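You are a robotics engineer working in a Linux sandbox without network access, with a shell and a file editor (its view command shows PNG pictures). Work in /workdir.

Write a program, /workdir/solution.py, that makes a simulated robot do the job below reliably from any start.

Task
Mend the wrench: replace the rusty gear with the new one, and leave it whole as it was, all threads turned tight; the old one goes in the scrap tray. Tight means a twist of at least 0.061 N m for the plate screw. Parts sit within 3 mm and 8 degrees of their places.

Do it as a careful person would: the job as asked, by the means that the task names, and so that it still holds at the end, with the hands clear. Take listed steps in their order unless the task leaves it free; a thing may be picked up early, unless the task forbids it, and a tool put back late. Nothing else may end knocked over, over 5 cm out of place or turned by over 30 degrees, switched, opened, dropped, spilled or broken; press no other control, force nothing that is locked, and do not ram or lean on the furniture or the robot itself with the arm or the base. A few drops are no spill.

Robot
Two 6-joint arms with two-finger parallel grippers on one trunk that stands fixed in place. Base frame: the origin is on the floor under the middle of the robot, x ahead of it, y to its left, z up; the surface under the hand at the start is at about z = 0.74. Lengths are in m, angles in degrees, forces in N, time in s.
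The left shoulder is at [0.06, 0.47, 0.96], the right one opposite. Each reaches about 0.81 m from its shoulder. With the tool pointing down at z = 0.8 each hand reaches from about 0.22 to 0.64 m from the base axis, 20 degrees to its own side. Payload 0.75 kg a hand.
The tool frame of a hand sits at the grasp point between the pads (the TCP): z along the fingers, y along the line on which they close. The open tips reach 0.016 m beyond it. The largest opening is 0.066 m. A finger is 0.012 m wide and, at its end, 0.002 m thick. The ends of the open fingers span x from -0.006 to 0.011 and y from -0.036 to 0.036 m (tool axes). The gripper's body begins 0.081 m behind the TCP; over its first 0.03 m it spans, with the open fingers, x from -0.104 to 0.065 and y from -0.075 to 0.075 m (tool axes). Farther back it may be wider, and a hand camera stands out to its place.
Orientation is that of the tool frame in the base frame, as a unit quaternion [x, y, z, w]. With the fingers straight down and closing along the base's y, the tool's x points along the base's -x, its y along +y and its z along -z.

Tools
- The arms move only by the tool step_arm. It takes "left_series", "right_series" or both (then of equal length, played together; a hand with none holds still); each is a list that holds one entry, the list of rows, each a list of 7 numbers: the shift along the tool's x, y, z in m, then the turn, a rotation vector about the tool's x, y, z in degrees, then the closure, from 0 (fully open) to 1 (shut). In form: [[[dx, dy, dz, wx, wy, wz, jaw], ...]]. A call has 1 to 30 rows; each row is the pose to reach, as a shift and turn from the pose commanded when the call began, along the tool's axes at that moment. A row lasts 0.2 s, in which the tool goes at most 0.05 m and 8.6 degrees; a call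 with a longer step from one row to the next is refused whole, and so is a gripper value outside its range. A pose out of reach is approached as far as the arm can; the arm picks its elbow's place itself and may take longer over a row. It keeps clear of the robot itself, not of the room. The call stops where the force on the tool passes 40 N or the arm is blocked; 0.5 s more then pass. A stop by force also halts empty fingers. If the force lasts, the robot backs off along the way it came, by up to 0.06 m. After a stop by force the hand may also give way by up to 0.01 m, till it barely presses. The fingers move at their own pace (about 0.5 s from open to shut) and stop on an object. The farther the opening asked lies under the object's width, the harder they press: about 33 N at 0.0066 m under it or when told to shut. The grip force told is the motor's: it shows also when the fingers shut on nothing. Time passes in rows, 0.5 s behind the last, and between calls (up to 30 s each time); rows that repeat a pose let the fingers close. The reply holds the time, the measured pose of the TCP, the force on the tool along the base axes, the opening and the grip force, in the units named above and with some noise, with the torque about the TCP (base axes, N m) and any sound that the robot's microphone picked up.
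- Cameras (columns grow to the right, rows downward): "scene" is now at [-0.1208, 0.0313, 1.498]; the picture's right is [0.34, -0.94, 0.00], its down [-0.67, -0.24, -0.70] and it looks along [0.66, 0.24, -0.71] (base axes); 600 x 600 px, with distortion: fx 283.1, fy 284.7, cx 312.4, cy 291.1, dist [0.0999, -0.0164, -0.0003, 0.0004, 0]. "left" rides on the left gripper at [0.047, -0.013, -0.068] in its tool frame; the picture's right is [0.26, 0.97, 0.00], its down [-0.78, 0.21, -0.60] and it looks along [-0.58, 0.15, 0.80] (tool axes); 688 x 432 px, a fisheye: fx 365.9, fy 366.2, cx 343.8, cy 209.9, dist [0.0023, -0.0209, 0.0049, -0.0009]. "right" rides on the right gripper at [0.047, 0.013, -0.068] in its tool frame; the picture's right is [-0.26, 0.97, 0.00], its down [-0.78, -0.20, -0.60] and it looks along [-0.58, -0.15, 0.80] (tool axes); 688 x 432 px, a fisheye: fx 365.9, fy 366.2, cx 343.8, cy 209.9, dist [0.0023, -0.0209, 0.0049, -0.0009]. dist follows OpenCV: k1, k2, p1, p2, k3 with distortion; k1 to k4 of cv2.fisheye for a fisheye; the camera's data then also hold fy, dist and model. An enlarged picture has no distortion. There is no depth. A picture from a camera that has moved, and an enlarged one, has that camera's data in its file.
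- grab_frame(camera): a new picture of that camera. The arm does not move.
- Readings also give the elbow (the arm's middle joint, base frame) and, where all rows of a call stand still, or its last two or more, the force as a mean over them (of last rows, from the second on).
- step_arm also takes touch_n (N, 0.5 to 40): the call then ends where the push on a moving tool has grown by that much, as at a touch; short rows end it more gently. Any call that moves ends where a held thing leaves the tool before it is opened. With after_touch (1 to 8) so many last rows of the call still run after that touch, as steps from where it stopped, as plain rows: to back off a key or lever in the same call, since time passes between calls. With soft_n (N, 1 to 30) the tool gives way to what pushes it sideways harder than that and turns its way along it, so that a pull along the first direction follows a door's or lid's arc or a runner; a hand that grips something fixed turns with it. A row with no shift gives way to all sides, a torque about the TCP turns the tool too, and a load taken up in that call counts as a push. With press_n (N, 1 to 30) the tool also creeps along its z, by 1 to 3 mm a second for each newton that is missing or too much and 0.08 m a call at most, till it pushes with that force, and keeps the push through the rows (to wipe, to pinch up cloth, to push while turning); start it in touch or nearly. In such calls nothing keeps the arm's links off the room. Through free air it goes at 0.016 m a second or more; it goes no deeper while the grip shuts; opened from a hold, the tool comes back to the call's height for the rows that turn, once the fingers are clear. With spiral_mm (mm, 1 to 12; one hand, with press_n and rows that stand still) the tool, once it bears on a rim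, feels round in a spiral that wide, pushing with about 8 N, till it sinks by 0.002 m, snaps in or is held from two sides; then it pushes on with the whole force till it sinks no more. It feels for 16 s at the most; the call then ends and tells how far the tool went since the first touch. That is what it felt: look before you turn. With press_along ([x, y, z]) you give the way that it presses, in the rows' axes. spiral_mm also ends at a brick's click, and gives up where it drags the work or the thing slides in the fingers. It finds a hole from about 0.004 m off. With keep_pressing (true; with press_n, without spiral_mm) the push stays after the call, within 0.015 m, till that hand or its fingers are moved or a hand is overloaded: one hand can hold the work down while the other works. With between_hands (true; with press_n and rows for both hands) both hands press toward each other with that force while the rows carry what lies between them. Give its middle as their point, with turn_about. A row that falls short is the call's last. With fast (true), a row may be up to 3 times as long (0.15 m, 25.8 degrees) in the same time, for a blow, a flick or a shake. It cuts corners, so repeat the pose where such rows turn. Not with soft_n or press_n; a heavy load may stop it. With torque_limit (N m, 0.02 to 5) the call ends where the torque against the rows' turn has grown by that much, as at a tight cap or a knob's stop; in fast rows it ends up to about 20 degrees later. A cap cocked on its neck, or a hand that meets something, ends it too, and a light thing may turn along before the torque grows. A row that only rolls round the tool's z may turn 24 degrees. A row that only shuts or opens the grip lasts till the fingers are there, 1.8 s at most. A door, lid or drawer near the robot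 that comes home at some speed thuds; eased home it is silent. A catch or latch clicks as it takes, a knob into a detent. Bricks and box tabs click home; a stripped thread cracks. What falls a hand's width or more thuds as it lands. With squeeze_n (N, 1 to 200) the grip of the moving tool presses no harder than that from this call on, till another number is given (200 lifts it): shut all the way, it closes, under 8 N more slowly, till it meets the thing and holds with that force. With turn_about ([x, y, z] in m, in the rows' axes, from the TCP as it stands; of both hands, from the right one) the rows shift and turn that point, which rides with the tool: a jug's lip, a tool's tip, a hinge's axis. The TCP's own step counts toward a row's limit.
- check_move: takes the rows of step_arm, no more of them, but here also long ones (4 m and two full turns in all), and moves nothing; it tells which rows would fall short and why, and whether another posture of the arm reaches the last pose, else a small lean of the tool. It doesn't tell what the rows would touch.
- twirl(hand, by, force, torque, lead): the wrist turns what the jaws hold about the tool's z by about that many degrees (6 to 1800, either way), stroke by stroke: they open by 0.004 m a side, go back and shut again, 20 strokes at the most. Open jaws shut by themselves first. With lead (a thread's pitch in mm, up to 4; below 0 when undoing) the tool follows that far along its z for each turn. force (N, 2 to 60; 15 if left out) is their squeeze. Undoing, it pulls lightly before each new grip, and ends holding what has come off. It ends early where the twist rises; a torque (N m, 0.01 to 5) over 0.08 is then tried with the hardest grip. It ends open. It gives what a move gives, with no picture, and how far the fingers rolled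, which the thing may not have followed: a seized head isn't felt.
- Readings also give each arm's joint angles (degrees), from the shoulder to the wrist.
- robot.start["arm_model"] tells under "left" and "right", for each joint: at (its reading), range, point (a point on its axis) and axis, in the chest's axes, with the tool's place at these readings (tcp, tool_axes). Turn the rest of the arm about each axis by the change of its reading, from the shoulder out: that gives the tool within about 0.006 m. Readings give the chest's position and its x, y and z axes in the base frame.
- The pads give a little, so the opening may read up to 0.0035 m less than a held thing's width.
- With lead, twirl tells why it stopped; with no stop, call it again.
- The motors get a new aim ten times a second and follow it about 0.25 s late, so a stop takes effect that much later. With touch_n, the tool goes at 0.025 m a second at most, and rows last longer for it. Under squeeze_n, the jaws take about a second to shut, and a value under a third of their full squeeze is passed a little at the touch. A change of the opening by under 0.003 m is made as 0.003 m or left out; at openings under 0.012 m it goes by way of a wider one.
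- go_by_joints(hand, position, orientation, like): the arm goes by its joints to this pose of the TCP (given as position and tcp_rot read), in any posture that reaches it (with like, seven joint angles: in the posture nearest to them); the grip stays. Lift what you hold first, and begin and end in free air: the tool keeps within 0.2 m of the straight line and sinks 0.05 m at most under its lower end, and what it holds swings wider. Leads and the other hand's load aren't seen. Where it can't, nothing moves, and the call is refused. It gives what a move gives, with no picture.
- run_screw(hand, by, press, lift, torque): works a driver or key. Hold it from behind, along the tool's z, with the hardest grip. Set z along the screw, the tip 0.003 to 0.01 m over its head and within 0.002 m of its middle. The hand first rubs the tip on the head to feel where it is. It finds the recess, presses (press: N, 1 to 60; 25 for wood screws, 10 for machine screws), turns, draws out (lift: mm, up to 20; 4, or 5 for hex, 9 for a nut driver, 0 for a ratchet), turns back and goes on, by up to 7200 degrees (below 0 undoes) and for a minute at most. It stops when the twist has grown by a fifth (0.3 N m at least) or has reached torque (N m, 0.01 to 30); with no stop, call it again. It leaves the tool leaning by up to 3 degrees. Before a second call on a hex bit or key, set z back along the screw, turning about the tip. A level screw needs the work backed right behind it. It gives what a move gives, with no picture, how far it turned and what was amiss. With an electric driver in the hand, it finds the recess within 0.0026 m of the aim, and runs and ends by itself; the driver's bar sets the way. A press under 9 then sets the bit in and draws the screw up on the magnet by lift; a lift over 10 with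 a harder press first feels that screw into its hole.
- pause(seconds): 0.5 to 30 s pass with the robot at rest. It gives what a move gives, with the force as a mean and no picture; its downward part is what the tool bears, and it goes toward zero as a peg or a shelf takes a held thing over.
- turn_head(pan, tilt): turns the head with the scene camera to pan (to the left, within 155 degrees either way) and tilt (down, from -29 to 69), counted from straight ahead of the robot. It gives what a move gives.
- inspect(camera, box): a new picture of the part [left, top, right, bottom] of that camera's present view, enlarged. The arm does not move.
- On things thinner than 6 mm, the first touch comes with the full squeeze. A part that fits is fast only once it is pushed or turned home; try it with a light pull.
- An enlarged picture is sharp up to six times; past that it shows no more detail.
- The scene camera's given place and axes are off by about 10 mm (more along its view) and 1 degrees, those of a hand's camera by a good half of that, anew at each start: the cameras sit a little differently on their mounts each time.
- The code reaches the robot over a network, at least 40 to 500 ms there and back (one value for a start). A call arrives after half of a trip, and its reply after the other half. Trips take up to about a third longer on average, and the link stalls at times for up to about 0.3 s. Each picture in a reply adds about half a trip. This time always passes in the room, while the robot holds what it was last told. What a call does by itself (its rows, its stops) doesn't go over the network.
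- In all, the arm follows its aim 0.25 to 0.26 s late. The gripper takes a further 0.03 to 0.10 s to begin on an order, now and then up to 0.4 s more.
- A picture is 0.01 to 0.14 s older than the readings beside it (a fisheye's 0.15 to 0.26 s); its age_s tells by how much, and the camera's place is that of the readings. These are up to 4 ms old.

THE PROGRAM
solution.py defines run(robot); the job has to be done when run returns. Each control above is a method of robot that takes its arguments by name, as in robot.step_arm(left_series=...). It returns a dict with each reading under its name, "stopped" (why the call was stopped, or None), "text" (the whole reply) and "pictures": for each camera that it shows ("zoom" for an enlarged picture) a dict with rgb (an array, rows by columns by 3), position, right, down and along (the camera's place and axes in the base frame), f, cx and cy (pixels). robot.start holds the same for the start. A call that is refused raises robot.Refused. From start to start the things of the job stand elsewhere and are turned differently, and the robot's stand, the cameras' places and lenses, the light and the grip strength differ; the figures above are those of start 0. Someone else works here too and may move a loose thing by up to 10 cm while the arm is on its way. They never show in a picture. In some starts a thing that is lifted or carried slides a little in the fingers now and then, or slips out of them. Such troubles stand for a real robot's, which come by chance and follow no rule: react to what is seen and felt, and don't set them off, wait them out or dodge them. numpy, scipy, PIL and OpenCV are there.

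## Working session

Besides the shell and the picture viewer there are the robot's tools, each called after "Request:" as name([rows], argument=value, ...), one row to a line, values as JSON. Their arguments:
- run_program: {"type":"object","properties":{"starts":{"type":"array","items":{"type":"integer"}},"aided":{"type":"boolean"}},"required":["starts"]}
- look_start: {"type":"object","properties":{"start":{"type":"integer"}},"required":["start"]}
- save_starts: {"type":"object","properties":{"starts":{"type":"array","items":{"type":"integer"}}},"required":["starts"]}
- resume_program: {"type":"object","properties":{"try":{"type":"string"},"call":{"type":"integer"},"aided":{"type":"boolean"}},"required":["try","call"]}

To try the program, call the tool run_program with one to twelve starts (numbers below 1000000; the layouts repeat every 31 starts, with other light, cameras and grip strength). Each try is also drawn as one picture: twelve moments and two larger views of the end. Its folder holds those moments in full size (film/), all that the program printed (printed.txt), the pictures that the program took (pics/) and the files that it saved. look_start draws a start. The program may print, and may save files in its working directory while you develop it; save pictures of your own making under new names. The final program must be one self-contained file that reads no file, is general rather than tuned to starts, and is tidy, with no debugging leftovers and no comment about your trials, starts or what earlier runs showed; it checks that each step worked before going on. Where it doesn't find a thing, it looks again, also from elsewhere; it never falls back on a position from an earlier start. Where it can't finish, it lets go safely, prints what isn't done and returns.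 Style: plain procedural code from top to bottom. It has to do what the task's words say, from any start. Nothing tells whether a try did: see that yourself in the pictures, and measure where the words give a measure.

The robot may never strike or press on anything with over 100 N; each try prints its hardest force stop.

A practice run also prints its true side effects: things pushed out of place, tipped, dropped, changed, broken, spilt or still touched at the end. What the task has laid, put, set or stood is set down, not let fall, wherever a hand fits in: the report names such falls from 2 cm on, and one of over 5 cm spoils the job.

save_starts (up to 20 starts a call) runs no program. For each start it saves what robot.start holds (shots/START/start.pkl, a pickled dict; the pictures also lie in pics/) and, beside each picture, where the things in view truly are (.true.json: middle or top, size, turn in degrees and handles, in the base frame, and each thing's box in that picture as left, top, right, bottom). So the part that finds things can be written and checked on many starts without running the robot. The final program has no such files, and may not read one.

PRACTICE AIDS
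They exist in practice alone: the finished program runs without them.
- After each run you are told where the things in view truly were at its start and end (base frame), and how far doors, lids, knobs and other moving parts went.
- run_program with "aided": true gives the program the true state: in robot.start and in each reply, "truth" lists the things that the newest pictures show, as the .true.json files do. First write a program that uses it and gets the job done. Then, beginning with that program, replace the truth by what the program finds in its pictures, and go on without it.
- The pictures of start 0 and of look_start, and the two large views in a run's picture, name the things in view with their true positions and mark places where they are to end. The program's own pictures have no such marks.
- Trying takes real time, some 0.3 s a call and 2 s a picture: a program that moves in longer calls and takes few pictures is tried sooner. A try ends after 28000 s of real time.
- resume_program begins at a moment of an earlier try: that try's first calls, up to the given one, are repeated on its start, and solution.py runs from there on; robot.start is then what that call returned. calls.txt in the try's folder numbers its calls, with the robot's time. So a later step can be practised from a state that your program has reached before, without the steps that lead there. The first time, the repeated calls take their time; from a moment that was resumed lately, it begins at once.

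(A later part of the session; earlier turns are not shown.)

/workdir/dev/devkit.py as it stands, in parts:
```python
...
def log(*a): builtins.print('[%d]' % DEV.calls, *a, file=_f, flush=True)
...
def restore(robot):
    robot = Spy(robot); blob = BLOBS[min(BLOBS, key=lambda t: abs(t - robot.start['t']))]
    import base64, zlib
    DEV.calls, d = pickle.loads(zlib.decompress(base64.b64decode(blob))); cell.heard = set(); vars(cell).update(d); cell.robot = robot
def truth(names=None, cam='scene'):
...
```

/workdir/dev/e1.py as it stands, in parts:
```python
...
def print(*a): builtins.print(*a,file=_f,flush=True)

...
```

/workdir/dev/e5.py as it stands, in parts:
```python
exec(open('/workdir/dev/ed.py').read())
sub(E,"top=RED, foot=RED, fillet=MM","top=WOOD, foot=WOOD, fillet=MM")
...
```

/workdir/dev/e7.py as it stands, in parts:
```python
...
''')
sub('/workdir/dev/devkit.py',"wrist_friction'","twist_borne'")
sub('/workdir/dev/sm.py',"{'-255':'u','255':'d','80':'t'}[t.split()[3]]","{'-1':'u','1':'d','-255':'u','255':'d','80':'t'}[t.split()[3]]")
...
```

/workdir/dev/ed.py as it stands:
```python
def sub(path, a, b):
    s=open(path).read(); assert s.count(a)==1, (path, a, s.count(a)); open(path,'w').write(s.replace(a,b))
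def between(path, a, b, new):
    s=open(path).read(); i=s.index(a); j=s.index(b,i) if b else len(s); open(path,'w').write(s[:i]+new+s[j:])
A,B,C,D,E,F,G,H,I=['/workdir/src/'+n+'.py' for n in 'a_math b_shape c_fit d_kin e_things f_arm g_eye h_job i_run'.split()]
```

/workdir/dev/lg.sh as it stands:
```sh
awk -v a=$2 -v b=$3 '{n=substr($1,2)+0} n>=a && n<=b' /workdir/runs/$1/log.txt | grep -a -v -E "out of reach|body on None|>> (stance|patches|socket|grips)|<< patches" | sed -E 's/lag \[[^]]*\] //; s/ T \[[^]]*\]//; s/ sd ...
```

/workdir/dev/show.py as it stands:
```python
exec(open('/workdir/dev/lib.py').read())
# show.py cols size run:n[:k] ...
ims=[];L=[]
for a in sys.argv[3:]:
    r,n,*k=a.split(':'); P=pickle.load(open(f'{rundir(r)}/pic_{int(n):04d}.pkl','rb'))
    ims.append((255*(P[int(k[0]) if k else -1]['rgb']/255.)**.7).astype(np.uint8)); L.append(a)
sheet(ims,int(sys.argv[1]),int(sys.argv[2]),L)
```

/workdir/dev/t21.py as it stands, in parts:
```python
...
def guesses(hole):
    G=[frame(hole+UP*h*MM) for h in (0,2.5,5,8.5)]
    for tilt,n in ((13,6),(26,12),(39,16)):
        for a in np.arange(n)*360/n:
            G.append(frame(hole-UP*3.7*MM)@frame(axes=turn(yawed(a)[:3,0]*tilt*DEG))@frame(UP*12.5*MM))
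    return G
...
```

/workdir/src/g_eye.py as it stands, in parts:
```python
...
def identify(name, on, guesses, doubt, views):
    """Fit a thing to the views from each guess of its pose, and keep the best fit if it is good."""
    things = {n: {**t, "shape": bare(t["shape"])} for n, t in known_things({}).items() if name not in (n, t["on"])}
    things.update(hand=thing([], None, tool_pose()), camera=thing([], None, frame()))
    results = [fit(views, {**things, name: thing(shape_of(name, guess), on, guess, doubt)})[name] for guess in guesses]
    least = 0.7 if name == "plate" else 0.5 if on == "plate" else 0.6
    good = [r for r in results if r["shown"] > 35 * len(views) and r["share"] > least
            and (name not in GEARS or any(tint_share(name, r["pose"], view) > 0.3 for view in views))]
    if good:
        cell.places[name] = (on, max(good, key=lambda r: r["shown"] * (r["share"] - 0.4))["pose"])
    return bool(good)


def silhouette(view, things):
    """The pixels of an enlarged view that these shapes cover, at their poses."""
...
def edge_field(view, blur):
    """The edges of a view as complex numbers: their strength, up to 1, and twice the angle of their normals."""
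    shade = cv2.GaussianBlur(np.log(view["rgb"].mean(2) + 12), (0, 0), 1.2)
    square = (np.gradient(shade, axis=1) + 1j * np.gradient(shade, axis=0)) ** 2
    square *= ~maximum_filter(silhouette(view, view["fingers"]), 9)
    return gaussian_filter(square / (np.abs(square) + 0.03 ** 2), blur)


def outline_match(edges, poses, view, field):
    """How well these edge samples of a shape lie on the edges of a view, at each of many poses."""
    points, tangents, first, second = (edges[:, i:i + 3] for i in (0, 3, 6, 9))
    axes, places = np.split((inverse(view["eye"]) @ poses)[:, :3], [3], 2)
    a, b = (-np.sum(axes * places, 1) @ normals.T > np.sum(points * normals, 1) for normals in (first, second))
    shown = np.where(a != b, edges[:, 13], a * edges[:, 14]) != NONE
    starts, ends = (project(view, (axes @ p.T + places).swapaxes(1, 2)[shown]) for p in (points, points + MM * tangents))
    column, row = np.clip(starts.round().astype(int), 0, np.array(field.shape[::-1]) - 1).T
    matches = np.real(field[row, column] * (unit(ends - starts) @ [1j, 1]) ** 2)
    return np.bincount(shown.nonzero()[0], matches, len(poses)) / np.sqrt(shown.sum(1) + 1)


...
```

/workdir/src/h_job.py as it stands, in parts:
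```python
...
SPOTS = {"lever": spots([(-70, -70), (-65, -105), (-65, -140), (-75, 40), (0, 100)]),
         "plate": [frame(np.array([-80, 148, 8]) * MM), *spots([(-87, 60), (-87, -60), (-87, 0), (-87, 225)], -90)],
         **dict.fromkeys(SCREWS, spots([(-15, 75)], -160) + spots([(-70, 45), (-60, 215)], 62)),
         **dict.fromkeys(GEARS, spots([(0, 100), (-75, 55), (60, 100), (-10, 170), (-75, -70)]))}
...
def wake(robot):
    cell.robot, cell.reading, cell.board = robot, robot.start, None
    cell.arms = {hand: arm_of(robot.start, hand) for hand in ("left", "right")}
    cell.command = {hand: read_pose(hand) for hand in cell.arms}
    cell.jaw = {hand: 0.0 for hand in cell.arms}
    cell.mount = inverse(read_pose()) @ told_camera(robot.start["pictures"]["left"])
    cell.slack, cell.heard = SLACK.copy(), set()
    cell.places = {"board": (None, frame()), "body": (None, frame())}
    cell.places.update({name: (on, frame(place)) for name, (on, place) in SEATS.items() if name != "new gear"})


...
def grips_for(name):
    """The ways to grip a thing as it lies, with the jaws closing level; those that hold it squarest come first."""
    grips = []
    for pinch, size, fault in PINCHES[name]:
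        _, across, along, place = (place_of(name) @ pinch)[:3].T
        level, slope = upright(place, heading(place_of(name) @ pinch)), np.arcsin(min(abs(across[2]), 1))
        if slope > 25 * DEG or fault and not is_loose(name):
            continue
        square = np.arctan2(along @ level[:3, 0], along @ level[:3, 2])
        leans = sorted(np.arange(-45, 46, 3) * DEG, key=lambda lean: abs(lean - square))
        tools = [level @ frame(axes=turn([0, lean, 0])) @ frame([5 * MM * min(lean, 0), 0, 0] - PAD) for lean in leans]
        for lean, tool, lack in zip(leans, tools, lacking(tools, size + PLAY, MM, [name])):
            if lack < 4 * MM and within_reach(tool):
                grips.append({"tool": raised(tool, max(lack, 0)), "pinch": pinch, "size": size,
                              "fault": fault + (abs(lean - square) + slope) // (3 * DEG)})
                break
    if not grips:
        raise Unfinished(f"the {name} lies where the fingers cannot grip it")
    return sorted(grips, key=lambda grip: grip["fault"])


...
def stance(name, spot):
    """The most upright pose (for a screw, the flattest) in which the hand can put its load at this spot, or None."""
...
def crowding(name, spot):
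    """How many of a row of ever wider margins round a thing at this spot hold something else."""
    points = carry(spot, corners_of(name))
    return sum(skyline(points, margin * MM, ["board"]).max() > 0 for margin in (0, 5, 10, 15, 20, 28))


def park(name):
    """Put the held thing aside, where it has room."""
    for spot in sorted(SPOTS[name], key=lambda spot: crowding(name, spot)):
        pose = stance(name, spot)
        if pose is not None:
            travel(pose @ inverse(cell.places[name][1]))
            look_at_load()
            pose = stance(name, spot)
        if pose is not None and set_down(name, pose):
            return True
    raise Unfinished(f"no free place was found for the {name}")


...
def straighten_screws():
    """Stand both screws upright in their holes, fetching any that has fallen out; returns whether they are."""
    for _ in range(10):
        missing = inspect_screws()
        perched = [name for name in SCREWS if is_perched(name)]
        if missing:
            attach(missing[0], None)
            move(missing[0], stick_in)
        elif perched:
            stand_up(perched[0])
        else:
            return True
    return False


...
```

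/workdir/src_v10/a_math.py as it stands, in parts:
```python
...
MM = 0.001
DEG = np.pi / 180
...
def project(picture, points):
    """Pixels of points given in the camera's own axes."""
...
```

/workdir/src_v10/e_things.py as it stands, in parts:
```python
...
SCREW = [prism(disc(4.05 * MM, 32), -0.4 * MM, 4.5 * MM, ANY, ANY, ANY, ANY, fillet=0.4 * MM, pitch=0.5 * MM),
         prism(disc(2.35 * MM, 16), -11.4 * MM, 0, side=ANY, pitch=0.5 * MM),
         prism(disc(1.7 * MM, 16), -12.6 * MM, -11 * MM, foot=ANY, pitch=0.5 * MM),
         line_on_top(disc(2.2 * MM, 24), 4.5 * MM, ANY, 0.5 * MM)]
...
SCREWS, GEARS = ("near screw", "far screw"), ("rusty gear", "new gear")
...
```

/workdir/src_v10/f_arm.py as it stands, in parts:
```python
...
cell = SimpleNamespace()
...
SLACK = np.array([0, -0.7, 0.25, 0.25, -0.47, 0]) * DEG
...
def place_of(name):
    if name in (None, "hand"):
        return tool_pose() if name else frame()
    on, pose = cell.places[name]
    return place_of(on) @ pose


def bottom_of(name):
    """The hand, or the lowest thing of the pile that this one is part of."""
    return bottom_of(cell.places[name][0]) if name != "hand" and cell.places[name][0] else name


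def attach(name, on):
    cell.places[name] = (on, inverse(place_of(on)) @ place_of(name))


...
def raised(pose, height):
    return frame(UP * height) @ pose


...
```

Request:
run_program(starts=[155,157,159,161,163,165,168,170,172,174], aided=true)

```text
start 155: the program ran to its end; ended at 1455 s after 862 calls; force stops 0; side effects: none; picture: runs/046_start155/film.png
truly, at the start (base frame, m): gear middle [0.333, 0.223, 0.779], turned 147.0 degrees; ratchet cover plate middle [0.415, 0.07, 0.786], turned -90.0 degrees; plate screw middle [0.403, 0.038, 0.78], turned -90.0 degrees; plate screw middle [0.427, 0.038, 0.78], turned -90.0 degrees; red reversing lever middle [0.415, 0.05, 0.791], turned -90.0 degrees; rusty gear middle [0.415, 0.088, 0.785], turned -90.0 degrees; scrap tray top [0.49, 0.303, 0.756], turned -90.0 degrees; wrench body middle [0.415, -0.031, 0.766], turned -90.0 degrees; yellow t-handle hex key middle [0.47, -0.277, 0.811], turned -90.0 degrees; blue work board middle [0.45, 0.018, 0.767], turned -90.0 degrees; scrap tray middle [0.49, 0.303, 0.766], turned -90.0 degrees
truly, at the end (base frame, m): ratchet pawl middle [0.415, 0.059, 0.776], turned -91.0 degrees; gear middle [0.332, 0.224, 0.779], turned 146.0 degrees; ratchet cover plate middle [0.386, 0.169, 0.758], turned -120.0 degrees; plate screw middle [0.359, 0.147, 0.761], turned 31.0 degrees; red reversing lever middle [0.345, 0.008, 0.758], turned -90.0 degrees; rusty gear middle [0.415, 0.088, 0.785], turned -89.0 degrees; scrap tray top [0.49, 0.303, 0.756], turned -90.0 degrees; scrap tray middle [0.49, 0.303, 0.766], turned -90.0 degrees; blue work board middle [0.45, 0.018, 0.767], turned -90.0 degrees; wrench body middle [0.415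, -0.031, 0.766], turned -90.0 degrees; yellow t-handle hex key middle [0.47, -0.277, 0.811], turned -90.0 degrees; wrench leaflet middle [0.773, 0.076, 0.873], turned -82.0 degrees
FAILED 860 Unfinished('the plate could not be taken')

start 157: the program ran to its end; ended at 2088 s after 1476 calls; force stops 0; side effects: none; picture: runs/046_start157/film.png
truly, at the start (base frame, m): gear middle [0.368, 0.084, 0.779], turned 55.0 degrees; ratchet cover plate middle [0.465, 0.07, 0.786], turned -90.0 degrees; red reversing lever middle [0.465, 0.05, 0.791], turned -90.0 degrees; rusty gear middle [0.465, 0.088, 0.785], turned -90.0 degrees; scrap tray top [0.54, 0.303, 0.756], turned -90.0 degrees; wrench body middle [0.465, -0.031, 0.766], turned -90.0 degrees; yellow t-handle hex key middle [0.52, -0.277, 0.811], turned -90.0 degrees; blue work board middle [0.5, 0.018, 0.767], turned -90.0 degrees; scrap tray middle [0.54, 0.303, 0.766], turned -90.0 degrees
truly, at the end (base frame, m): ratchet pawl middle [0.464, 0.059, 0.776], turned -91.0 degrees; gear middle [0.365, 0.085, 0.779], turned 56.0 degrees; ratchet cover plate middle [0.465, 0.07, 0.786], turned -90.0 degrees; plate screw middle [0.452, 0.039, 0.785], turned 20.0 degrees; plate screw middle [0.476, 0.039, 0.785], turned 63.0 degrees; red reversing lever middle [0.395, 0.007, 0.758], turned -90.0 degrees; rusty gear middle [0.464, 0.088, 0.785], turned -88.0 degrees; scrap tray top [0.54, 0.303, 0.756], turned -90.0 degrees; wrench body middle [0.464, -0.03, 0.766], turned -90.0 degrees; blue work board middle [0.5, 0.018, 0.767], turned -90.0 degrees; scrap tray middle [0.54, 0.303, 0.766], turned -90.0 degrees; yellow t-handle hex key middle [0.52, -0.277, 0.811], turned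 -90.0 degrees; wrench leaflet middle [0.808, 0.097, 0.873], turned -79.0 degrees

start 159: the program ran to its end; ended at 2241 s after 1354 calls; force stops 0; side effects: none; picture: runs/046_start159/film.png
truly, at the start (base frame, m): gear middle [0.552, 0.105, 0.779], turned -72.0 degrees; ratchet cover plate middle [0.465, 0.07, 0.786], turned -90.0 degrees; red reversing lever middle [0.465, 0.05, 0.791], turned -90.0 degrees; rusty gear middle [0.465, 0.088, 0.785], turned -90.0 degrees; scrap tray top [0.54, 0.303, 0.756], turned -90.0 degrees; wrench body middle [0.465, -0.031, 0.766], turned -90.0 degrees; blue work board middle [0.5, 0.018, 0.767], turned -90.0 degrees; yellow t-handle hex key middle [0.52, -0.277, 0.811], turned -90.0 degrees; scrap tray middle [0.54, 0.303, 0.766], turned -90.0 degrees
truly, at the end (base frame, m): ratchet pawl middle [0.464, 0.059, 0.776], turned -91.0 degrees; gear middle [0.552, 0.105, 0.779], turned -72.0 degrees; ratchet cover plate middle [0.465, 0.07, 0.786], turned -90.0 degrees; plate screw middle [0.453, 0.036, 0.785], turned -177.0 degrees; plate screw middle [0.476, 0.039, 0.785], turned 122.0 degrees; red reversing lever middle [0.396, 0.008, 0.758], turned -90.0 degrees; rusty gear middle [0.465, 0.088, 0.785], turned -91.0 degrees; scrap tray top [0.54, 0.303, 0.756], turned -90.0 degrees; wrench body middle [0.464, -0.03, 0.766], turned -90.0 degrees; blue work board middle [0.5, 0.018, 0.767], turned -90.0 degrees; scrap tray middle [0.54, 0.303, 0.766], turned -90.0 degrees; yellow t-handle hex key middle [0.52, -0.277, 0.811], turned -90.0 degrees; wrench leaflet middle [0.779, 0.105, 0.873], turned -90.0 degrees

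start 161: the program ran to its end; ended at 3012 s after 2005 calls; force stops 0; side effects: none; picture: runs/046_start161/film.png
truly, at the start (base frame, m): gear middle [0.543, 0.065, 0.779], turned -179.0 degrees; ratchet cover plate middle [0.465, 0.07, 0.786], turned -90.0 degrees; plate screw middle [0.453, 0.038, 0.78], turned -90.0 degrees; red reversing lever middle [0.465, 0.05, 0.791], turned -90.0 degrees; rusty gear middle [0.465, 0.088, 0.785], turned -90.0 degrees; scrap tray top [0.54, 0.303, 0.756], turned -90.0 degrees; wrench body middle [0.465, -0.031, 0.766], turned -90.0 degrees; blue work board middle [0.5, 0.018, 0.767], turned -90.0 degrees; yellow t-handle hex key middle [0.52, -0.277, 0.811], turned -90.0 degrees; scrap tray middle [0.54, 0.303, 0.766], turned -90.0 degrees; wrench leaflet middle [0.775, -0.034, 0.873], turned -91.0 degrees
truly, at the end (base frame, m): ratchet pawl middle [0.464, 0.061, 0.776], turned -90.0 degrees; gear middle [0.543, 0.066, 0.779], turned -179.0 degrees; ratchet cover plate middle [0.464, 0.072, 0.786], turned -91.0 degrees; plate screw middle [0.452, 0.039, 0.785], turned -12.0 degrees; plate screw middle [0.383, 0.154, 0.755], turned 109.0 degrees; red reversing lever middle [0.396, 0.008, 0.758], turned -89.0 degrees; rusty gear middle [0.464, 0.09, 0.785], turned -90.0 degrees; scrap tray top [0.54, 0.304, 0.756], turned -90.0 degrees; wrench body middle [0.464, -0.03, 0.766], turned -90.0 degrees; blue work board middle [0.5, 0.019, 0.767], turned -90.0 degrees; scrap tray middle [0.54, 0.304, 0.766], turned -90.0 degrees; wrench leaflet middle [0.775, -0.034, 0.873], turned -91.0 degrees; yellow t-handle hex key middle [0.52, -0.276, 0.811], turned -90.0 degrees
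FAILED 2003 Abort('guard')

start 163: the program ran to its end; ended at 2556 s after 1600 calls; force stops 0; side effects: none; picture: runs/046_start163/film.png
truly, at the start (base frame, m): gear middle [0.277, 0.077, 0.779], turned -113.0 degrees; ratchet cover plate middle [0.365, 0.07, 0.786], turned -90.0 degrees; plate screw middle [0.353, 0.038, 0.78], turned -90.0 degrees; plate screw middle [0.377, 0.038, 0.78], turned -90.0 degrees; red reversing lever middle [0.365, 0.05, 0.791], turned -90.0 degrees; rusty gear middle [0.365, 0.088, 0.785], turned -90.0 degrees; scrap tray top [0.44, 0.303, 0.756], turned -90.0 degrees; scrap tray middle [0.44, 0.303, 0.766], turned -90.0 degrees; wrench body middle [0.365, -0.031, 0.766], turned -90.0 degrees; blue work board middle [0.4, 0.018, 0.767], turned -90.0 degrees; yellow t-handle hex key middle [0.42, -0.277, 0.811], turned -90.0 degrees; wrench leaflet middle [0.726, 0.123, 0.873], turned -83.0 degrees
truly, at the end (base frame, m): ratchet pawl middle [0.364, 0.062, 0.776], turned -90.0 degrees; gear middle [0.277, 0.078, 0.779], turned -113.0 degrees; ratchet cover plate middle [0.365, 0.073, 0.786], turned -90.0 degrees; plate screw middle [0.352, 0.04, 0.785], turned -132.0 degrees; plate screw middle [0.376, 0.04, 0.785], turned -8.0 degrees; red reversing lever middle [0.296, 0.008, 0.758], turned -89.0 degrees; rusty gear middle [0.364, 0.091, 0.785], turned -89.0 degrees; scrap tray top [0.44, 0.304, 0.756], turned -90.0 degrees; wrench body middle [0.364, -0.029, 0.766], turned -90.0 degrees; blue work board middle [0.399, 0.02, 0.767], turned -90.0 degrees; yellow t-handle hex key middle [0.419, -0.275, 0.811], turned -90.0 degrees; scrap tray middle [0.44, 0.304, 0.766], turned -90.0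 degrees; wrench leaflet middle [0.726, 0.123, 0.873], turned -83.0 degrees

start 165: the program ran to its end; ended at 2552 s after 1559 calls; force stops 0; side effects: none; picture: runs/046_start165/film.png
truly, at the start (base frame, m): gear middle [0.551, 0.071, 0.779], turned 65.0 degrees; ratchet cover plate middle [0.465, 0.07, 0.786], turned -90.0 degrees; plate screw middle [0.453, 0.038, 0.78], turned -90.0 degrees; plate screw middle [0.477, 0.038, 0.78], turned -90.0 degrees; red reversing lever middle [0.465, 0.05, 0.791], turned -90.0 degrees; rusty gear middle [0.465, 0.088, 0.785], turned -90.0 degrees; scrap tray top [0.54, 0.303, 0.756], turned -90.0 degrees; scrap tray middle [0.54, 0.303, 0.766], turned -90.0 degrees; yellow t-handle hex key middle [0.52, -0.277, 0.811], turned -90.0 degrees; wrench body middle [0.465, -0.031, 0.766], turned -90.0 degrees; blue work board middle [0.5, 0.018, 0.767], turned -90.0 degrees
truly, at the end (base frame, m): ratchet pawl middle [0.463, 0.06, 0.776], turned -90.0 degrees; gear middle [0.55, 0.072, 0.779], turned 65.0 degrees; ratchet cover plate middle [0.464, 0.071, 0.786], turned -90.0 degrees; plate screw middle [0.452, 0.04, 0.785], turned 19.0 degrees; plate screw middle [0.476, 0.04, 0.785], turned 45.0 degrees; red reversing lever middle [0.395, 0.01, 0.758], turned -90.0 degrees; rusty gear middle [0.464, 0.09, 0.785], turned -90.0 degrees; scrap tray top [0.54, 0.304, 0.756], turned -90.0 degrees; wrench body middle [0.464, -0.029, 0.766], turned -90.0 degrees; blue work board middle [0.499, 0.019, 0.767], turned -90.0 degrees; scrap tray middle [0.54, 0.304, 0.766], turned -90.0 degrees; yellow t-handle hex key middle [0.519, -0.276, 0.811], turned -90.0 degrees; wrench leaflet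 middle [0.815, 0.096, 0.873], turned -85.0 degrees

start 168: the program ran to its end; ended at 2516 s after 1557 calls; force stops 0; side effects: none; picture: runs/046_start168/film.png
truly, at the start (base frame, m): gear middle [0.387, 0.147, 0.779], turned -130.0 degrees; ratchet cover plate middle [0.465, 0.07, 0.786], turned -90.0 degrees; plate screw middle [0.453, 0.038, 0.78], turned -90.0 degrees; plate screw middle [0.477, 0.038, 0.78], turned -90.0 degrees; red reversing lever middle [0.465, 0.05, 0.791], turned -90.0 degrees; rusty gear middle [0.465, 0.088, 0.785], turned -90.0 degrees; scrap tray top [0.54, 0.303, 0.756], turned -90.0 degrees; wrench body middle [0.465, -0.031, 0.766], turned -90.0 degrees; blue work board middle [0.5, 0.018, 0.767], turned -90.0 degrees; yellow t-handle hex key middle [0.52, -0.277, 0.811], turned -90.0 degrees; scrap tray middle [0.54, 0.303, 0.766], turned -90.0 degrees
truly, at the end (base frame, m): ratchet pawl middle [0.464, 0.06, 0.776], turned -91.0 degrees; gear middle [0.387, 0.148, 0.779], turned -130.0 degrees; ratchet cover plate middle [0.465, 0.071, 0.786], turned -89.0 degrees; plate screw middle [0.476, 0.04, 0.785], turned -18.0 degrees; plate screw middle [0.452, 0.04, 0.785], turned 159.0 degrees; red reversing lever middle [0.395, 0.008, 0.758], turned -90.0 degrees; rusty gear middle [0.464, 0.089, 0.785], turned -90.0 degrees; scrap tray top [0.54, 0.304, 0.756], turned -90.0 degrees; wrench body middle [0.464, -0.029, 0.766], turned -90.0 degrees; blue work board middle [0.5, 0.019, 0.767], turned -90.0 degrees; scrap tray middle [0.54, 0.304, 0.766], turned -90.0 degrees; yellow t-handle hex key middle [0.52, -0.276, 0.811], turned -90.0 degrees; wrench leaflet middle [0.805, 0.135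, 0.873], turned -94.0 degrees

start 170: the program ran to its end; ended at 2168 s after 1501 calls; force stops 0; side effects: none; picture: runs/046_start170/film.png
truly, at the start (base frame, m): gear middle [0.505, 0.048, 0.779], turned 18.0 degrees; ratchet cover plate middle [0.415, 0.07, 0.786], turned -90.0 degrees; plate screw middle [0.403, 0.038, 0.78], turned -90.0 degrees; plate screw middle [0.427, 0.038, 0.78], turned -90.0 degrees; red reversing lever middle [0.415, 0.05, 0.791], turned -90.0 degrees; rusty gear middle [0.415, 0.088, 0.785], turned -90.0 degrees; scrap tray top [0.49, 0.303, 0.756], turned -90.0 degrees; scrap tray middle [0.49, 0.303, 0.766], turned -90.0 degrees; wrench body middle [0.415, -0.031, 0.766], turned -90.0 degrees; yellow t-handle hex key middle [0.47, -0.277, 0.811], turned -90.0 degrees; blue work board middle [0.45, 0.018, 0.767], turned -90.0 degrees
truly, at the end (base frame, m): ratchet pawl middle [0.415, 0.06, 0.776], turned -90.0 degrees; gear middle [0.505, 0.049, 0.779], turned 18.0 degrees; ratchet cover plate middle [0.415, 0.071, 0.786], turned -91.0 degrees; plate screw middle [0.427, 0.039, 0.785], turned -146.0 degrees; plate screw middle [0.403, 0.039, 0.785], turned -116.0 degrees; red reversing lever middle [0.346, 0.009, 0.758], turned -89.0 degrees; rusty gear middle [0.416, 0.09, 0.785], turned -90.0 degrees; scrap tray top [0.49, 0.304, 0.756], turned -90.0 degrees; wrench body middle [0.415, -0.03, 0.766], turned -90.0 degrees; blue work board middle [0.45, 0.019, 0.767], turned -90.0 degrees; yellow t-handle hex key middle [0.47, -0.276, 0.811], turned -90.0 degrees; scrap tray middle [0.49, 0.304, 0.766], turned -90.0 degrees; wrench leaflet middle [0.779, 0.155, 0.873], turned -101.0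 degrees

start 172: the program ran to its end; ended at 3172 s after 2006 calls; force stops 0; side effects: none; picture: runs/046_start172/film.png
truly, at the start (base frame, m): gear middle [0.345, 0.226, 0.779], turned 7.0 degrees; ratchet cover plate middle [0.415, 0.07, 0.786], turned -90.0 degrees; plate screw middle [0.403, 0.038, 0.78], turned -90.0 degrees; plate screw middle [0.427, 0.038, 0.78], turned -90.0 degrees; red reversing lever middle [0.415, 0.05, 0.791], turned -90.0 degrees; rusty gear middle [0.415, 0.088, 0.785], turned -90.0 degrees; scrap tray top [0.49, 0.303, 0.756], turned -90.0 degrees; yellow t-handle hex key middle [0.47, -0.277, 0.811], turned -90.0 degrees; wrench body middle [0.415, -0.031, 0.766], turned -90.0 degrees; blue work board middle [0.45, 0.018, 0.767], turned -90.0 degrees; scrap tray middle [0.49, 0.303, 0.766], turned -90.0 degrees
truly, at the end (base frame, m): ratchet pawl middle [0.415, 0.059, 0.776], turned -90.0 degrees; gear middle [0.345, 0.226, 0.779], turned 7.0 degrees; ratchet cover plate middle [0.416, 0.071, 0.786], turned -86.0 degrees; plate screw middle [0.281, 0.16, 0.743], turned 43.0 degrees; plate screw middle [0.43, 0.041, 0.788], turned 101.0 degrees; red reversing lever middle [0.346, 0.007, 0.758], turned -91.0 degrees; rusty gear middle [0.415, 0.088, 0.785], turned -91.0 degrees; scrap tray top [0.49, 0.303, 0.756], turned -90.0 degrees; wrench body middle [0.415, -0.03, 0.766], turned -90.0 degrees; blue work board middle [0.45, 0.018, 0.767], turned -90.0 degrees; scrap tray middle [0.49, 0.303, 0.766], turned -90.0 degrees; yellow t-handle hex key middle [0.47, -0.277, 0.811], turned -90.0 degrees; wrench leaflet middle [0.745, 0.018, 0.873], turned -90.0 degrees
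FAILED 2004 Abort('guard')

start 174: the program ran to its end; ended at 2771 s after 1922 calls; force stops 0; side effects: none; picture: runs/046_start174/film.png
truly, at the start (base frame, m): gear middle [0.307, 0.048, 0.779], turned 114.0 degrees; ratchet cover plate middle [0.415, 0.07, 0.786], turned -90.0 degrees; plate screw middle [0.403, 0.038, 0.78], turned -90.0 degrees; plate screw middle [0.427, 0.038, 0.78], turned -90.0 degrees; red reversing lever middle [0.415, 0.05, 0.791], turned -90.0 degrees; rusty gear middle [0.415, 0.088, 0.785], turned -90.0 degrees; scrap tray top [0.49, 0.303, 0.756], turned -90.0 degrees; wrench body middle [0.415, -0.031, 0.766], turned -90.0 degrees; scrap tray middle [0.49, 0.303, 0.766], turned -90.0 degrees; yellow t-handle hex key middle [0.47, -0.277, 0.811], turned -90.0 degrees; blue work board middle [0.45, 0.018, 0.767], turned -90.0 degrees; wrench leaflet middle [0.748, -0.01, 0.873], turned -96.0 degrees
truly, at the end (base frame, m): ratchet pawl middle [0.414, 0.06, 0.776], turned -90.0 degrees; gear middle [0.307, 0.049, 0.779], turned 114.0 degrees; ratchet cover plate middle [0.414, 0.071, 0.786], turned -92.0 degrees; plate screw middle [0.405, 0.166, 0.755], turned 101.0 degrees; plate screw middle [0.327, 0.159, 0.755], turned 154.0 degrees; red reversing lever middle [0.35, -0.026, 0.758], turned -91.0 degrees; rusty gear middle [0.415, 0.089, 0.785], turned -89.0 degrees; blue work board middle [0.45, 0.019, 0.767], turned -90.0 degrees; scrap tray middle [0.49, 0.304, 0.766], turned -90.0 degrees; wrench body middle [0.415, -0.03, 0.766], turned -90.0 degrees; yellow t-handle hex key middle [0.47, -0.276, 0.811], turned -90.0 degrees; wrench leaflet middle [0.748, -0.01, 0.873], turned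 -96.0 degrees
FAILED 1920 Unfinished('the near screw could not be moved')
```

```bash
cd /workdir; cat > dev/t76.py <<'E'
import re,sys,glob,numpy as np
for d in sorted(glob.glob('runs/%s*'%sys.argv[1])):
    st={}; out=[]; on=False; last={}
    for l in open(d+'/log.txt',errors='ignore'):
        n=re.match(r'\[(\d+)\]',l); 
        if not n: continue
        n=n.group(1)
        if '] GO' in l or '===== gear' in l: on=True
        m=re.search(r'identify (near|far) screw (True|False) 50 guesses.*\[([^\]]*)\] (\d+)%',l)
        if m:
            p=np.array(m.group(3).split(),float); a=np.hypot(p[3],p[4]); st[m.group(1)[0]]='?' if m.group(2)!='True' else '%.0f°'%a if a>10 or p[2]>10 else 'ok'
        m=re.search(r'identify ([a-z ]+) True (\d+) guesses.*\[([^\]]*)\] (\d+)%',l)
        if m: last[m.group(1)]=np.array(m.group(3).split(),float).round().astype(int)
        if not on: continue
        if '<< inspect_screws' in l:
            s='(%s %s)'%(st.get('n'),st.get('f')); out.append(s.replace('(ok ok)','+'))
        m=re.search(r'>> stand_up (\w)',l)
        if m: out.append('up')
        m=re.search(r'GO (\w+) (\w+)',l)
        if m: out.append('\n  [%s]%s %s:'%(n,m.group(1),m.group(2).replace('None','')) if m.group(2)!='None' else '|'+m.group(1))
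        if '<< make_out False' in l: out.append('miss')
        m=re.search(r'>> grips_for ([a-z ]+?) *$',l)
        if m and m.group(1) in last: out.append('%s(%s)'%(m.group(1)[0],','.join(map(str,last.pop(m.group(1))[:6 if m.group(1)=='plate' else 3]))))
        if '<< stick_in' in l: out.append('stick'+l.split()[-1][0])
        if '<< seat False' in l: out.append('seatF')
        if '<< draw_off False' in l: out.append('drawF')
        if 'force on the tool' in l: out.append('FORCE[%s]'%n)
    print(d[-3:],' '.join(out))
E
python3 dev/t76.py 046
```

```text
155 |seat p(-87,225,0,0,0,-90) + |park + + 
  [553]seat 99: p(-87,225,0,0,0,-90) miss p(-23,94,8,0,0,-28) miss p(-1,2,26,5,1,45) miss p(-23,94,8,0,0,-28) p(-23,94,8,0,0,-28) p(-23,94,8,0,0,-28) p(-20,96,8,0,0,-30)
157 |seat p(-80,147,8,0,0,0) + 
  [514]park 17: + + + p(-50,24,17,4,-34,-9) p(-50,24,17,4,-34,-9) p(-50,24,17,4,-34,-9) p(-50,24,17,4,-34,-9) p(-77,147,8,0,0,7) |seat p(-79,147,8,0,0,0) + 
  [916]park 19: + + p(-39,9,22,1,-47,2) p(-80,148,8,0,0,1) |seat p(-79,147,8,0,0,0) + 
  [1186]park 12: + + p(-52,12,17,6,-33,-3) p(-79,148,9,2,0,0) |seat p(-79,149,8,0,0,0) +
159 |seat p(-79,148,8,0,0,-1) + |park + + + 
  [580]seat 111: p(-79,148,8,0,0,0) p(-31,56,6,-7,-9,-37) p(-31,56,6,-7,-8,-37) p(-31,56,6,-7,-8,-37) p(-80,148,8,0,0,1) (33° 16°) up (? 23°) n(9,-44,36) n(-13,76,4) stickT (ok 25°) |park (ok 25°) + 
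  [1084]seat 121: p(-80,148,8,0,0,0) p(-34,61,4,-8,-3,-24) (19° ?) f(4,-43,36) f(-14,74,4) stickT (25° ok)
161 |seat p(-80,148,8,0,0,0) + 
  [453]park 158: + + p(-74,137,8,0,0,1) |seat p(-78,148,8,0,0,0) + |park + + 
  [771]seat 94: p(-79,147,8,0,0,0) p(-37,66,12,-16,-17,-1) p(-79,147,8,0,-1,-9) (27° ?) f(-9,-51,36) stickT (? ok) n(13,-51,37) n(11,-49,37) stickT (ok ?) f(-13,-51,37) f(-13,-51,37) f(-13,75,4) stickT (? ok) n(12,-51,38) n(11,-51,37) n(13,-49,38) n(-12,79,4) stickT (ok ?) f(-13,-51,37) f(-16,70,4) stickT (? ok) n(11,-49,39) stickT (ok ?) f(-14,-51,37)
163 |seat p(-80,148,8,0,0,0) (ok 24°) 
  [450]park 150: (ok 23°) + + p(-67,128,8,0,0,-1) |seat p(-78,147,8,0,0,0) + 
  [688]park 140: + + + + p(-58,113,6,2,11,-1) p(-79,147,8,0,0,0) |seat p(-80,148,8,0,0,0) (21° ok) 
  [1029]park 94: (21° ok) + + p(-42,83,6,4,4,-1) |seat p(-79,147,8,0,0,1) + 
  [1275]park 131: + + (35° ok) up + p(-61,115,6,2,12,1) p(-80,148,8,0,0,-2) |seat p(-79,148,8,0,0,0) (ok 24°) up +
165 |seat p(-80,149,8,0,0,0) + |park + + 
  [542]seat 40: p(-81,147,8,0,0,1) p(-61,113,6,2,11,1) p(-79,148,8,0,0,0) (ok 35°) up + 
  [723]park 95: + + + p(-40,78,4,-7,0,-4) |seat p(-79,148,8,0,0,0) (19° 39°) up (21° ok) |park (22° ok) + + 
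  [1133]seat 50: p(-79,148,8,0,0,0) p(-55,102,6,5,6,0) p(-79,148,8,0,1,0) + |park + + + 
  [1439]seat 57: p(-80,148,8,0,0,0) p(-51,90,6,6,0,0) +
168 |seat p(-87,226,0,0,0,-90) + |park + + + + 
  [776]seat 107: p(-87,225,0,0,0,-90) p(-47,122,8,-16,-6,-56) p(-86,224,0,0,0,-92) (ok ?) f(-12,-49,38) stickT (? ok) n(12,-49,40) n(14,-49,37) n(12,-49,37) stickT (ok ?) f(-12,-49,37) stickT (? ok) miss miss n(-87,143,4) stickT +
170 |seat p(-80,148,8,0,0,0) + 
  [466]park 28: + + + p(-44,45,7,-7,-11,-22) p(-79,149,8,0,0,-1) |seat p(-79,147,8,0,0,0) (20° ?) f(-12,-52,37) stickT (? ok) n(13,-51,38) n(12,-49,37) stickT (1° ?) f(-15,-49,40) f(-14,-47,40) stickT (? ok) miss n(-82,54,4) stickT +
172 |seat p(-87,59,0,0,0,-90) + 
  [456]park 107: + + p(-84,58,0,0,0,-88) |seat p(-86,59,0,0,0,-90) + 
  [677]park 85: + + drawF + + + p(-67,46,0,0,0,-74) |seat p(-88,61,0,0,0,-90) (? ?) n(7,-57,36) n(-14,73,4) stickT (ok ?) f(-13,-51,37) stickT (? ok) n(12,-48,37) stickT (ok ?) f(-12,-49,38) stickT (? 2°)
174 |seat p(-79,149,8,0,0,0) (ok 25°) 
  [453]park 83: (ok 25°) (ok 20°) (ok 19°) p(-38,70,11,-16,-14,1) p(-79,147,8,0,0,-8) |seat p(-78,146,8,0,0,0) (ok ?) f(-12,-49,38) stickT (? 44°) n(9,-50,37) stickT (ok ?) f(-12,-49,38) stickT (? ok) n(13,-52,37) n(12,-51,36) n(-19,66,4) n(-13,76,4) n(-12,74,4) n(-14,75,4) n(-14,76,4) n(-14,75,4) n(-15,75,4) n(-14,75,4) n(-14,74,4) n(-15,76,4) n(-11,71,4)
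```

```bash
cd /workdir && sh dev/lg.sh 046_start155 590 700 150 | grep -v -E "follow|tray|new gear|make_out" | sed -E 's/steer miss //' | awk 'NR<=30'; ls runs/046_start155 | grep -E "pic_06[0-3]" | tr '\n' ' '
```

```text
[592] fit 0.0s board 97%/103
[596] fit 0.1s board 91%/450 body 97%/34 rusty gear 0%/2
[596] >> find plate 
[600] fit 0.1s board 86%/410 body 97%/75 pawl 80%/25 rusty gear 40%/27
[604] fit 0.1s board 83%/496 body 95%/170 rusty gear 55%/130
[604] identify plate False 1 guesses 0.1s [0] [-140.] [-38.58 104.85 0.08 -0.13 -0.15 -42.34] 10%/477
[604] identify plate False 0 guesses 0.0s [] []
[608] fit 0.1s board 85%/515 body 98%/138 pawl 5%/4 rusty gear 51%/97
[608] identify plate False 1 guesses 0.1s [0] [-154.] [-36.09 104.79 0.01 0.13 -0.07 -43.07] 8%/483
[608] identify plate False 2 guesses 0.2s [0 1] [-154. -157.] [-42.26 126.61 0. 0. 0. 10.72] 8%/489
[613] fit 0.0s board 72%/396
[613] identify plate False 1 guesses 0.1s [0] [-153.] [-37.52 103.7 -0.06 0.1 0.06 -40.29] 8%/480
[613] identify plate False 2 guesses 0.2s [0 1] [-161. -163.] [-35.19 105.89 0. 0. 0. 20.99] 6%/483
[613] identify plate False 30 guesses 2.3s [21 22 28 20] [290. 290. 289. 287.] [-23.44 94.14 8.12 0.01 -0.16 -27.49] 69%/973
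[617] fit 0.1s board 86%/405 body 98%/103 pawl 83%/30 rusty gear 40%/64
[621] fit 0.1s board 83%/496 body 97%/190 rusty gear 57%/149
[621] identify plate False 1 guesses 0.1s [0] [-145.] [-40.58 105.83 0.1 0.1 -0.09 -40.6 ] 10%/485
[621] identify plate False 0 guesses 0.0s [] []
[625] fit 0.1s board 87%/479 body 98%/174 pawl 15%/5 rusty gear 40%/130
[625] identify plate False 1 guesses 0.1s [0] [-152.] [-38.08 104.57 0.14 -0.09 0.1 -40.08] 8%/479
[625] identify plate False 2 guesses 0.3s [1 0] [-112. -146.] [ -23.61 93.93 0. -0. -0. -159.13] 16%/480
[630] fit 0.0s board 73%/422
[630] identify plate False 1 guesses 0.1s [0] [-153.] [-37.23 107.96 -0.02 -0.04 0.04 -39.55] 7%/476
[630] identify plate False 2 guesses 0.2s [1 0] [-148. -160.] [ -27.9 67.36 0. -0. -0. -168.7 ] 9%/481
[630] identify plate True 30 guesses 2.7s [25 18 26 23] [295. 295. 294. 293.] [-23.31 94.14 8.14 -0.07 -0.04 -27.63] 69%/993
[630] << grips_for [(([ 2., -1., 47., 4., 4., -46.]), 34, (0.0)), (([ -1., 2., 48., 6., 2., 104.]), 34, (5.0)), (([ 0., -2., 47., 6., 2., -76.]), 34, 
[635] fit 0.3s board 98%/206 body 97%/207 pawl 25%/85 plate 33%/309 rusty gear 44%/119 near screw 10%/91 far screw 0%/110
[635] plate on None [-0.51 1.83 25.75 4.86 0.86 44.94]
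[639] fit 0.0s board 100%/109
[643] fit 0.1s board 89%/446 body 96%/32
pic_0600.pkl pic_0604.pkl pic_0608.pkl pic_0613.pkl pic_0617.pkl pic_0621.pkl pic_0625.pkl pic_0630.pkl pic_0635.pkl pic_0639.pkl 
```

```bash
cd /workdir && python3 dev/show.py 4 300 046_start155:600 046_start155:604 046_start155:608 046_start155:613
```

```text
(no output)
```

View /workdir/pics/m.png

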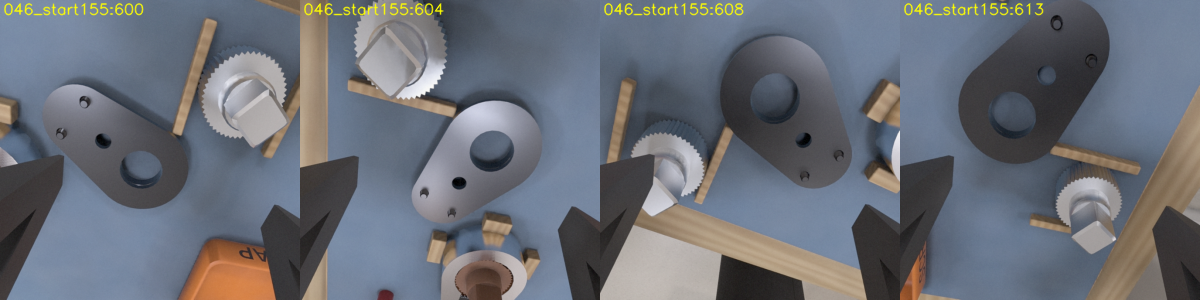

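```bash
cd /workdir && cat > /tmp/e.py <<'E'
exec(open('/workdir/dev/ed.py').read())
sub(G,'''    square *= ~maximum_filter(silhouette(view, view["fingers"]), 9)
''','''    placed = [(SCREW, place_of(name)) for name in SCREWS if bottom_of(name) == "body"]
    square *= ~maximum_filter(silhouette(view, view["fingers"] + placed), 9)
''')
sub(G,'''    """The edges of a view as complex numbers: their strength, up to 1, and twice the angle of their normals."""
''','''    """The edges of a view, but for those of the fingers and of screws in their holes.

    They are complex numbers: their strength, up to 1, and twice the angle of their normals.
    """
''')
sub(G,'''    starts, ends = (project(view, (axes @ p.T + places).swapaxes(1, 2)[shown]) for p in (points, points + MM * tangents))
''','''    starts, ends = (project(view, (axes @ (points + ahead).T + places).swapaxes(1, 2)[shown])
                    for ahead in (0, MM * tangents))
''')
sub(G,'''    least = 0.7 if name == "plate" else 0.5 if on == "plate" else 0.6
    good = [r for r in results if r["shown"] > 35 * len(views) and r["share"] > least
''','''    shown, share = (80, 0.7) if name == "plate" else (35, 0.5 if on == "plate" else 0.6)
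    good = [r for r in results if r["shown"] > shown * len(views) and r["share"] > share
''')
sub(H,'''            attach(missing[0], None)
''','''            for name in missing:
                attach(name, None)
''')
sub(H,'[(-87, 60), (-87, -60), (-87, 0), (-87, 225)]','[(-87, y) for y in (60, -15, -60, 20, 225)]')
sub(H,'''    """Put the held thing aside, where it has room."""
    for spot in sorted(SPOTS[name], key=lambda spot: crowding(name, spot)):
        pose = stance(name, spot)
''','''    """Put the held thing aside, where it has room; a spot that has not helped twice gives way to the others."""
    def drawback(index):
        return crowding(name, SPOTS[name][index]) + 0.4 * index + 3 * (cell.parked.count((name, index)) // 2)

    for index in sorted(range(len(SPOTS[name])), key=drawback):
        spot = SPOTS[name][index]
        cell.parked.append((name, index))
        pose = stance(name, spot)
''')
sub(H,'cell.slack, cell.heard = SLACK.copy(), set()','cell.slack, cell.heard, cell.parked = SLACK.copy(), set(), []')
sub('/workdir/dev/devkit.py','cell.heard = set(); vars','cell.heard = set(); cell.parked = []; vars')
E
python3 /tmp/e.py; python3 dev/lint.py | tail -2; n=$(grep -a "identify plate True 30" runs/046_start157/log.txt | head -1 | sed -E 's/\[([0-9]+)\].*/\1/'); sh dev/lg.sh 046_start157 $n $((n+125)) 150 | grep -E "grips_for \[|set_jaws|draw_off|take" | cut -c1-130;  n=$(grep -a "identify plate True 30" runs/046_start159/log.txt | head -1 | sed -E 's/\[([0-9]+)\].*/\1/'); sh dev/lg.sh 046_start159 $n $((n+22)) 150 | sed 's/steer miss//' | cut -c1-130
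```

```text
calibrate shadows {'miss'}
1812 lines
[648] << grips_for [(([-58., 24., 41., -4., -33., -7.]), 34, (7.0)), (([-58., 23., 38., 10., -31., 18.]), 34, (8.0)), (([ -63., 21
[661] set_jaws tool [-56.09 23.27 43.46 -4.11 -32.88 -6.7 ] F [-0.24, 1.12, 7.64] w 0.046 0.1
[682] << grips_for [(([-58., 24., 38., -4., -33., -7.]), 34, (7.0)), (([-58., 23., 38., 10., -31., 18.]), 34, (8.0)), (([ -63., 21
[692] set_jaws tool [-57.14 22.15 43.17 -4.15 -33.03 -6.8 ] F [-0.08, 0.88, 4.91] w 0.0461 0.4
[713] << grips_for [(([-58., 24., 38., -4., -33., -7.]), 34, (7.0)), (([-58., 23., 38., 10., -31., 18.]), 34, (8.0)), (([ -63., 21
[727] set_jaws tool [-57.74 21.44 40.08 10.14 -31.68 17.6 ] F [0.53, -3.61, 7.51] w 0.0458 0.1
[748] << grips_for [(([-58., 24., 38., -4., -33., -7.]), 34, (7.0)), (([-58., 23., 38., 10., -31., 18.]), 34, (8.0)), (([ -63., 21
[762] set_jaws tool [-58.79 21.1 39.44 10.36 -31.67 18. ] F [-0.97, -0.75, 3.61] w 0.0345 32.6
[762] >> draw_off plate True 
[767] << draw_off True
[767] << take False
[637] fit 0.1s board 91%/379 body 89%/301 pawl 38%/94 rusty gear 63%/263
[637] identify plate False 1 guesses 0.1s [0] [-48.] [-11.91 25.66 0.02 0.02 -0.01 0.01] 9%/154
[637] identify plate False 2 guesses 0.2s [1 0] [ -0. -84.] [-31.32 56.11 0. 0. 0. -41.72] 39%/381
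[637] identify plate True 30 guesses 3.9s [17 19 14 16] [465. 464. 460. 460.] [-31.07 55.72 5.72 -7.15 -8.58 -36.88] 93%/867
[637] << make_out True
[637] << grips_for [(([ -33., 56., 28., -2., 2., -127.]), 34, (3.0)), (([-32., 57., 28., -11., -5., -67.]), 34, (5.0)), (([-34., 6
[639] follow miss [ 0.9 -2.7 0.2] tool [ -34.12 58.89 85.76 -2.34 1.77 -126.7 ] F [9.7, -8.8, -3.3] w 0.0459 0.0
[640] follow miss [-0.5 -0.3 1.7] tool [ -32.75 56.55 56.17 -2.74 1.59 -126.8 ] F [1.8, -0.4, 2.6] w 0.0459 0.0
[643] fit 0.1s board 90%/254 body 99%/108 plate 89%/475 rusty gear 10%/18 near screw 50%/116 far screw 48%/112
[643] plate on None [-31.21 55.51 5.72 -7.16 -8.58 -36.92]
[644]  [ -0.9 -1. -16.6] tool [ -32.52 57.02 44.18 -2.69 1.59 -126.7 ] F [1.13, -0.81, 2.97] w 0.0459 0.1
[645]  [-0.7 -0.8 -8. ] tool [ -32.6 56.82 35.62 -2.65 1.71 -126.5 ] F [0.14, 0.4, 2.73] w 0.0459 0.1
[646]  [-0. -1.2 -2.6] tool [ -33.28 57.12 30.2 -2.43 1.9 -126.6 ] F [-2.36, 2.43, 2.6] w 0.0459 0.1
[647]  [-0.1 -1.1 -2.3] tool [ -33.19 57.03 29.89 -2.43 1.9 -126.6 ] F [-6.13, 6.69, 5.96] w 0.0457 0.1
[648] set_jaws tool [ -33.19 57.03 29.89 -2.43 1.9 -126.6 ] F [-6.78, 7.23, 5.94] w 0.0457 0.1
[649]  [-0.2 1. 19.8] tool [ -32.42 55.88 36.55 -2.75 1.57 -126.7 ] F [4.48, -3.31, -4.59] w 0.0459 0.1
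[650]  [ 0.2 0.6 11.4] tool [ -32.75 56.32 44.92 -2.81 1.61 -126.7 ] F [5.67, -4.85, -4.51] w 0.0459 0.1
[651]  [0.8 0.5 3.4] tool [ -33.38 56.39 52.95 -2.82 1.58 -126.8 ] F [4.95, -3.84, -4.32] w 0.0459 0.1
[652]  [ 0.6 -0. -2. ] tool [ -33.19 56.93 58.36 -2.83 1.45 -126.9 ] F [4.83, -3.26, -4.69] w 0.0459 0.1
[652] >> find tray {'sides': 1}
[652] >> make_out tray 1 
[653] follow miss [-0.2 -0.2 -1.3] tool [ -33.11 57.14 87.29 -2.97 1.17 -127.2 ] F [0.1, 0.8, -4.4] w 0.0459 0.2
[654] follow miss [ 1.4 -0.9 1.1] tool [ 58.77 216.04 138.88 0.14 0.6 0.1 ] F [-10.4, 3.6, 0.2] w 0.066 0.1
[657] fit 0.0s board 100%/100
[657] identify tray True 1 guesses 0.0s [0] [70.] [ 75.06 215.23 0.63 -0.48 0.19 -179.96] 96%/125
[657] << make_out True
[657] >> find new gear {'sides': 1}
[657] >> make_out new gear 1 
[658] follow miss [ 0.4 -0.7 4.6] tool [ 70.41 18.55 105.34 -3.21 -4.24 0.2 ] F [-6.8, 7.0, 0.7] w 0.066 0.1
```

```bash
cd /workdir && cat > /tmp/e.py <<'E'
exec(open('/workdir/dev/ed.py').read())
sub(H,'''                grips.append({"tool": raised(tool, max(lack, 0)), "pinch": pinch, "size": size,
                              "fault": fault + (abs(lean - square) + slope) // (3 * DEG)})
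''','''                fault += (abs(lean - square) + slope) // (3 * DEG) + 5 * (slope > 6 * DEG)
                grips.append({"tool": raised(tool, max(lack, 0)), "pinch": pinch, "size": size, "fault": fault})
''')
E
python3 /tmp/e.py; grep -a -E "screw on plate" runs/046_start159/log.txt | sed -E 's/sd.*//; s/ +/ /g' | awk -F'[][]' '$2>780 && $2<830' | head; ls runs/046_start159 | grep -E "pic_0(79|80|81|82|83|84)" | tr '\n' ' '; grep -a -E ">> (seat|inspect)" runs/046_start159/log.txt | tr '\n' ' '
```

```text
pic_0811.pkl pic_0816.pkl pic_0820.pkl pic_0836.pkl pic_0840.pkl pic_0845.pkl [86] >> inspect_screws  [317] >> inspect_screws  [396] >> seat plate  [444] >> inspect_screws  [452] >> inspect_screws  [494] >> inspect_screws  [523] >> inspect_screws  [609] >> seat plate  [770] >> seat plate  [812] >> inspect_screws  [831] >> inspect_screws  [970] >> inspect_screws  [979] >> inspect_screws  [1030] >> inspect_screws  [1115] >> seat plate  [1163] >> seat plate  [1210] >> inspect_screws  [1345] >> inspect_screws  
```

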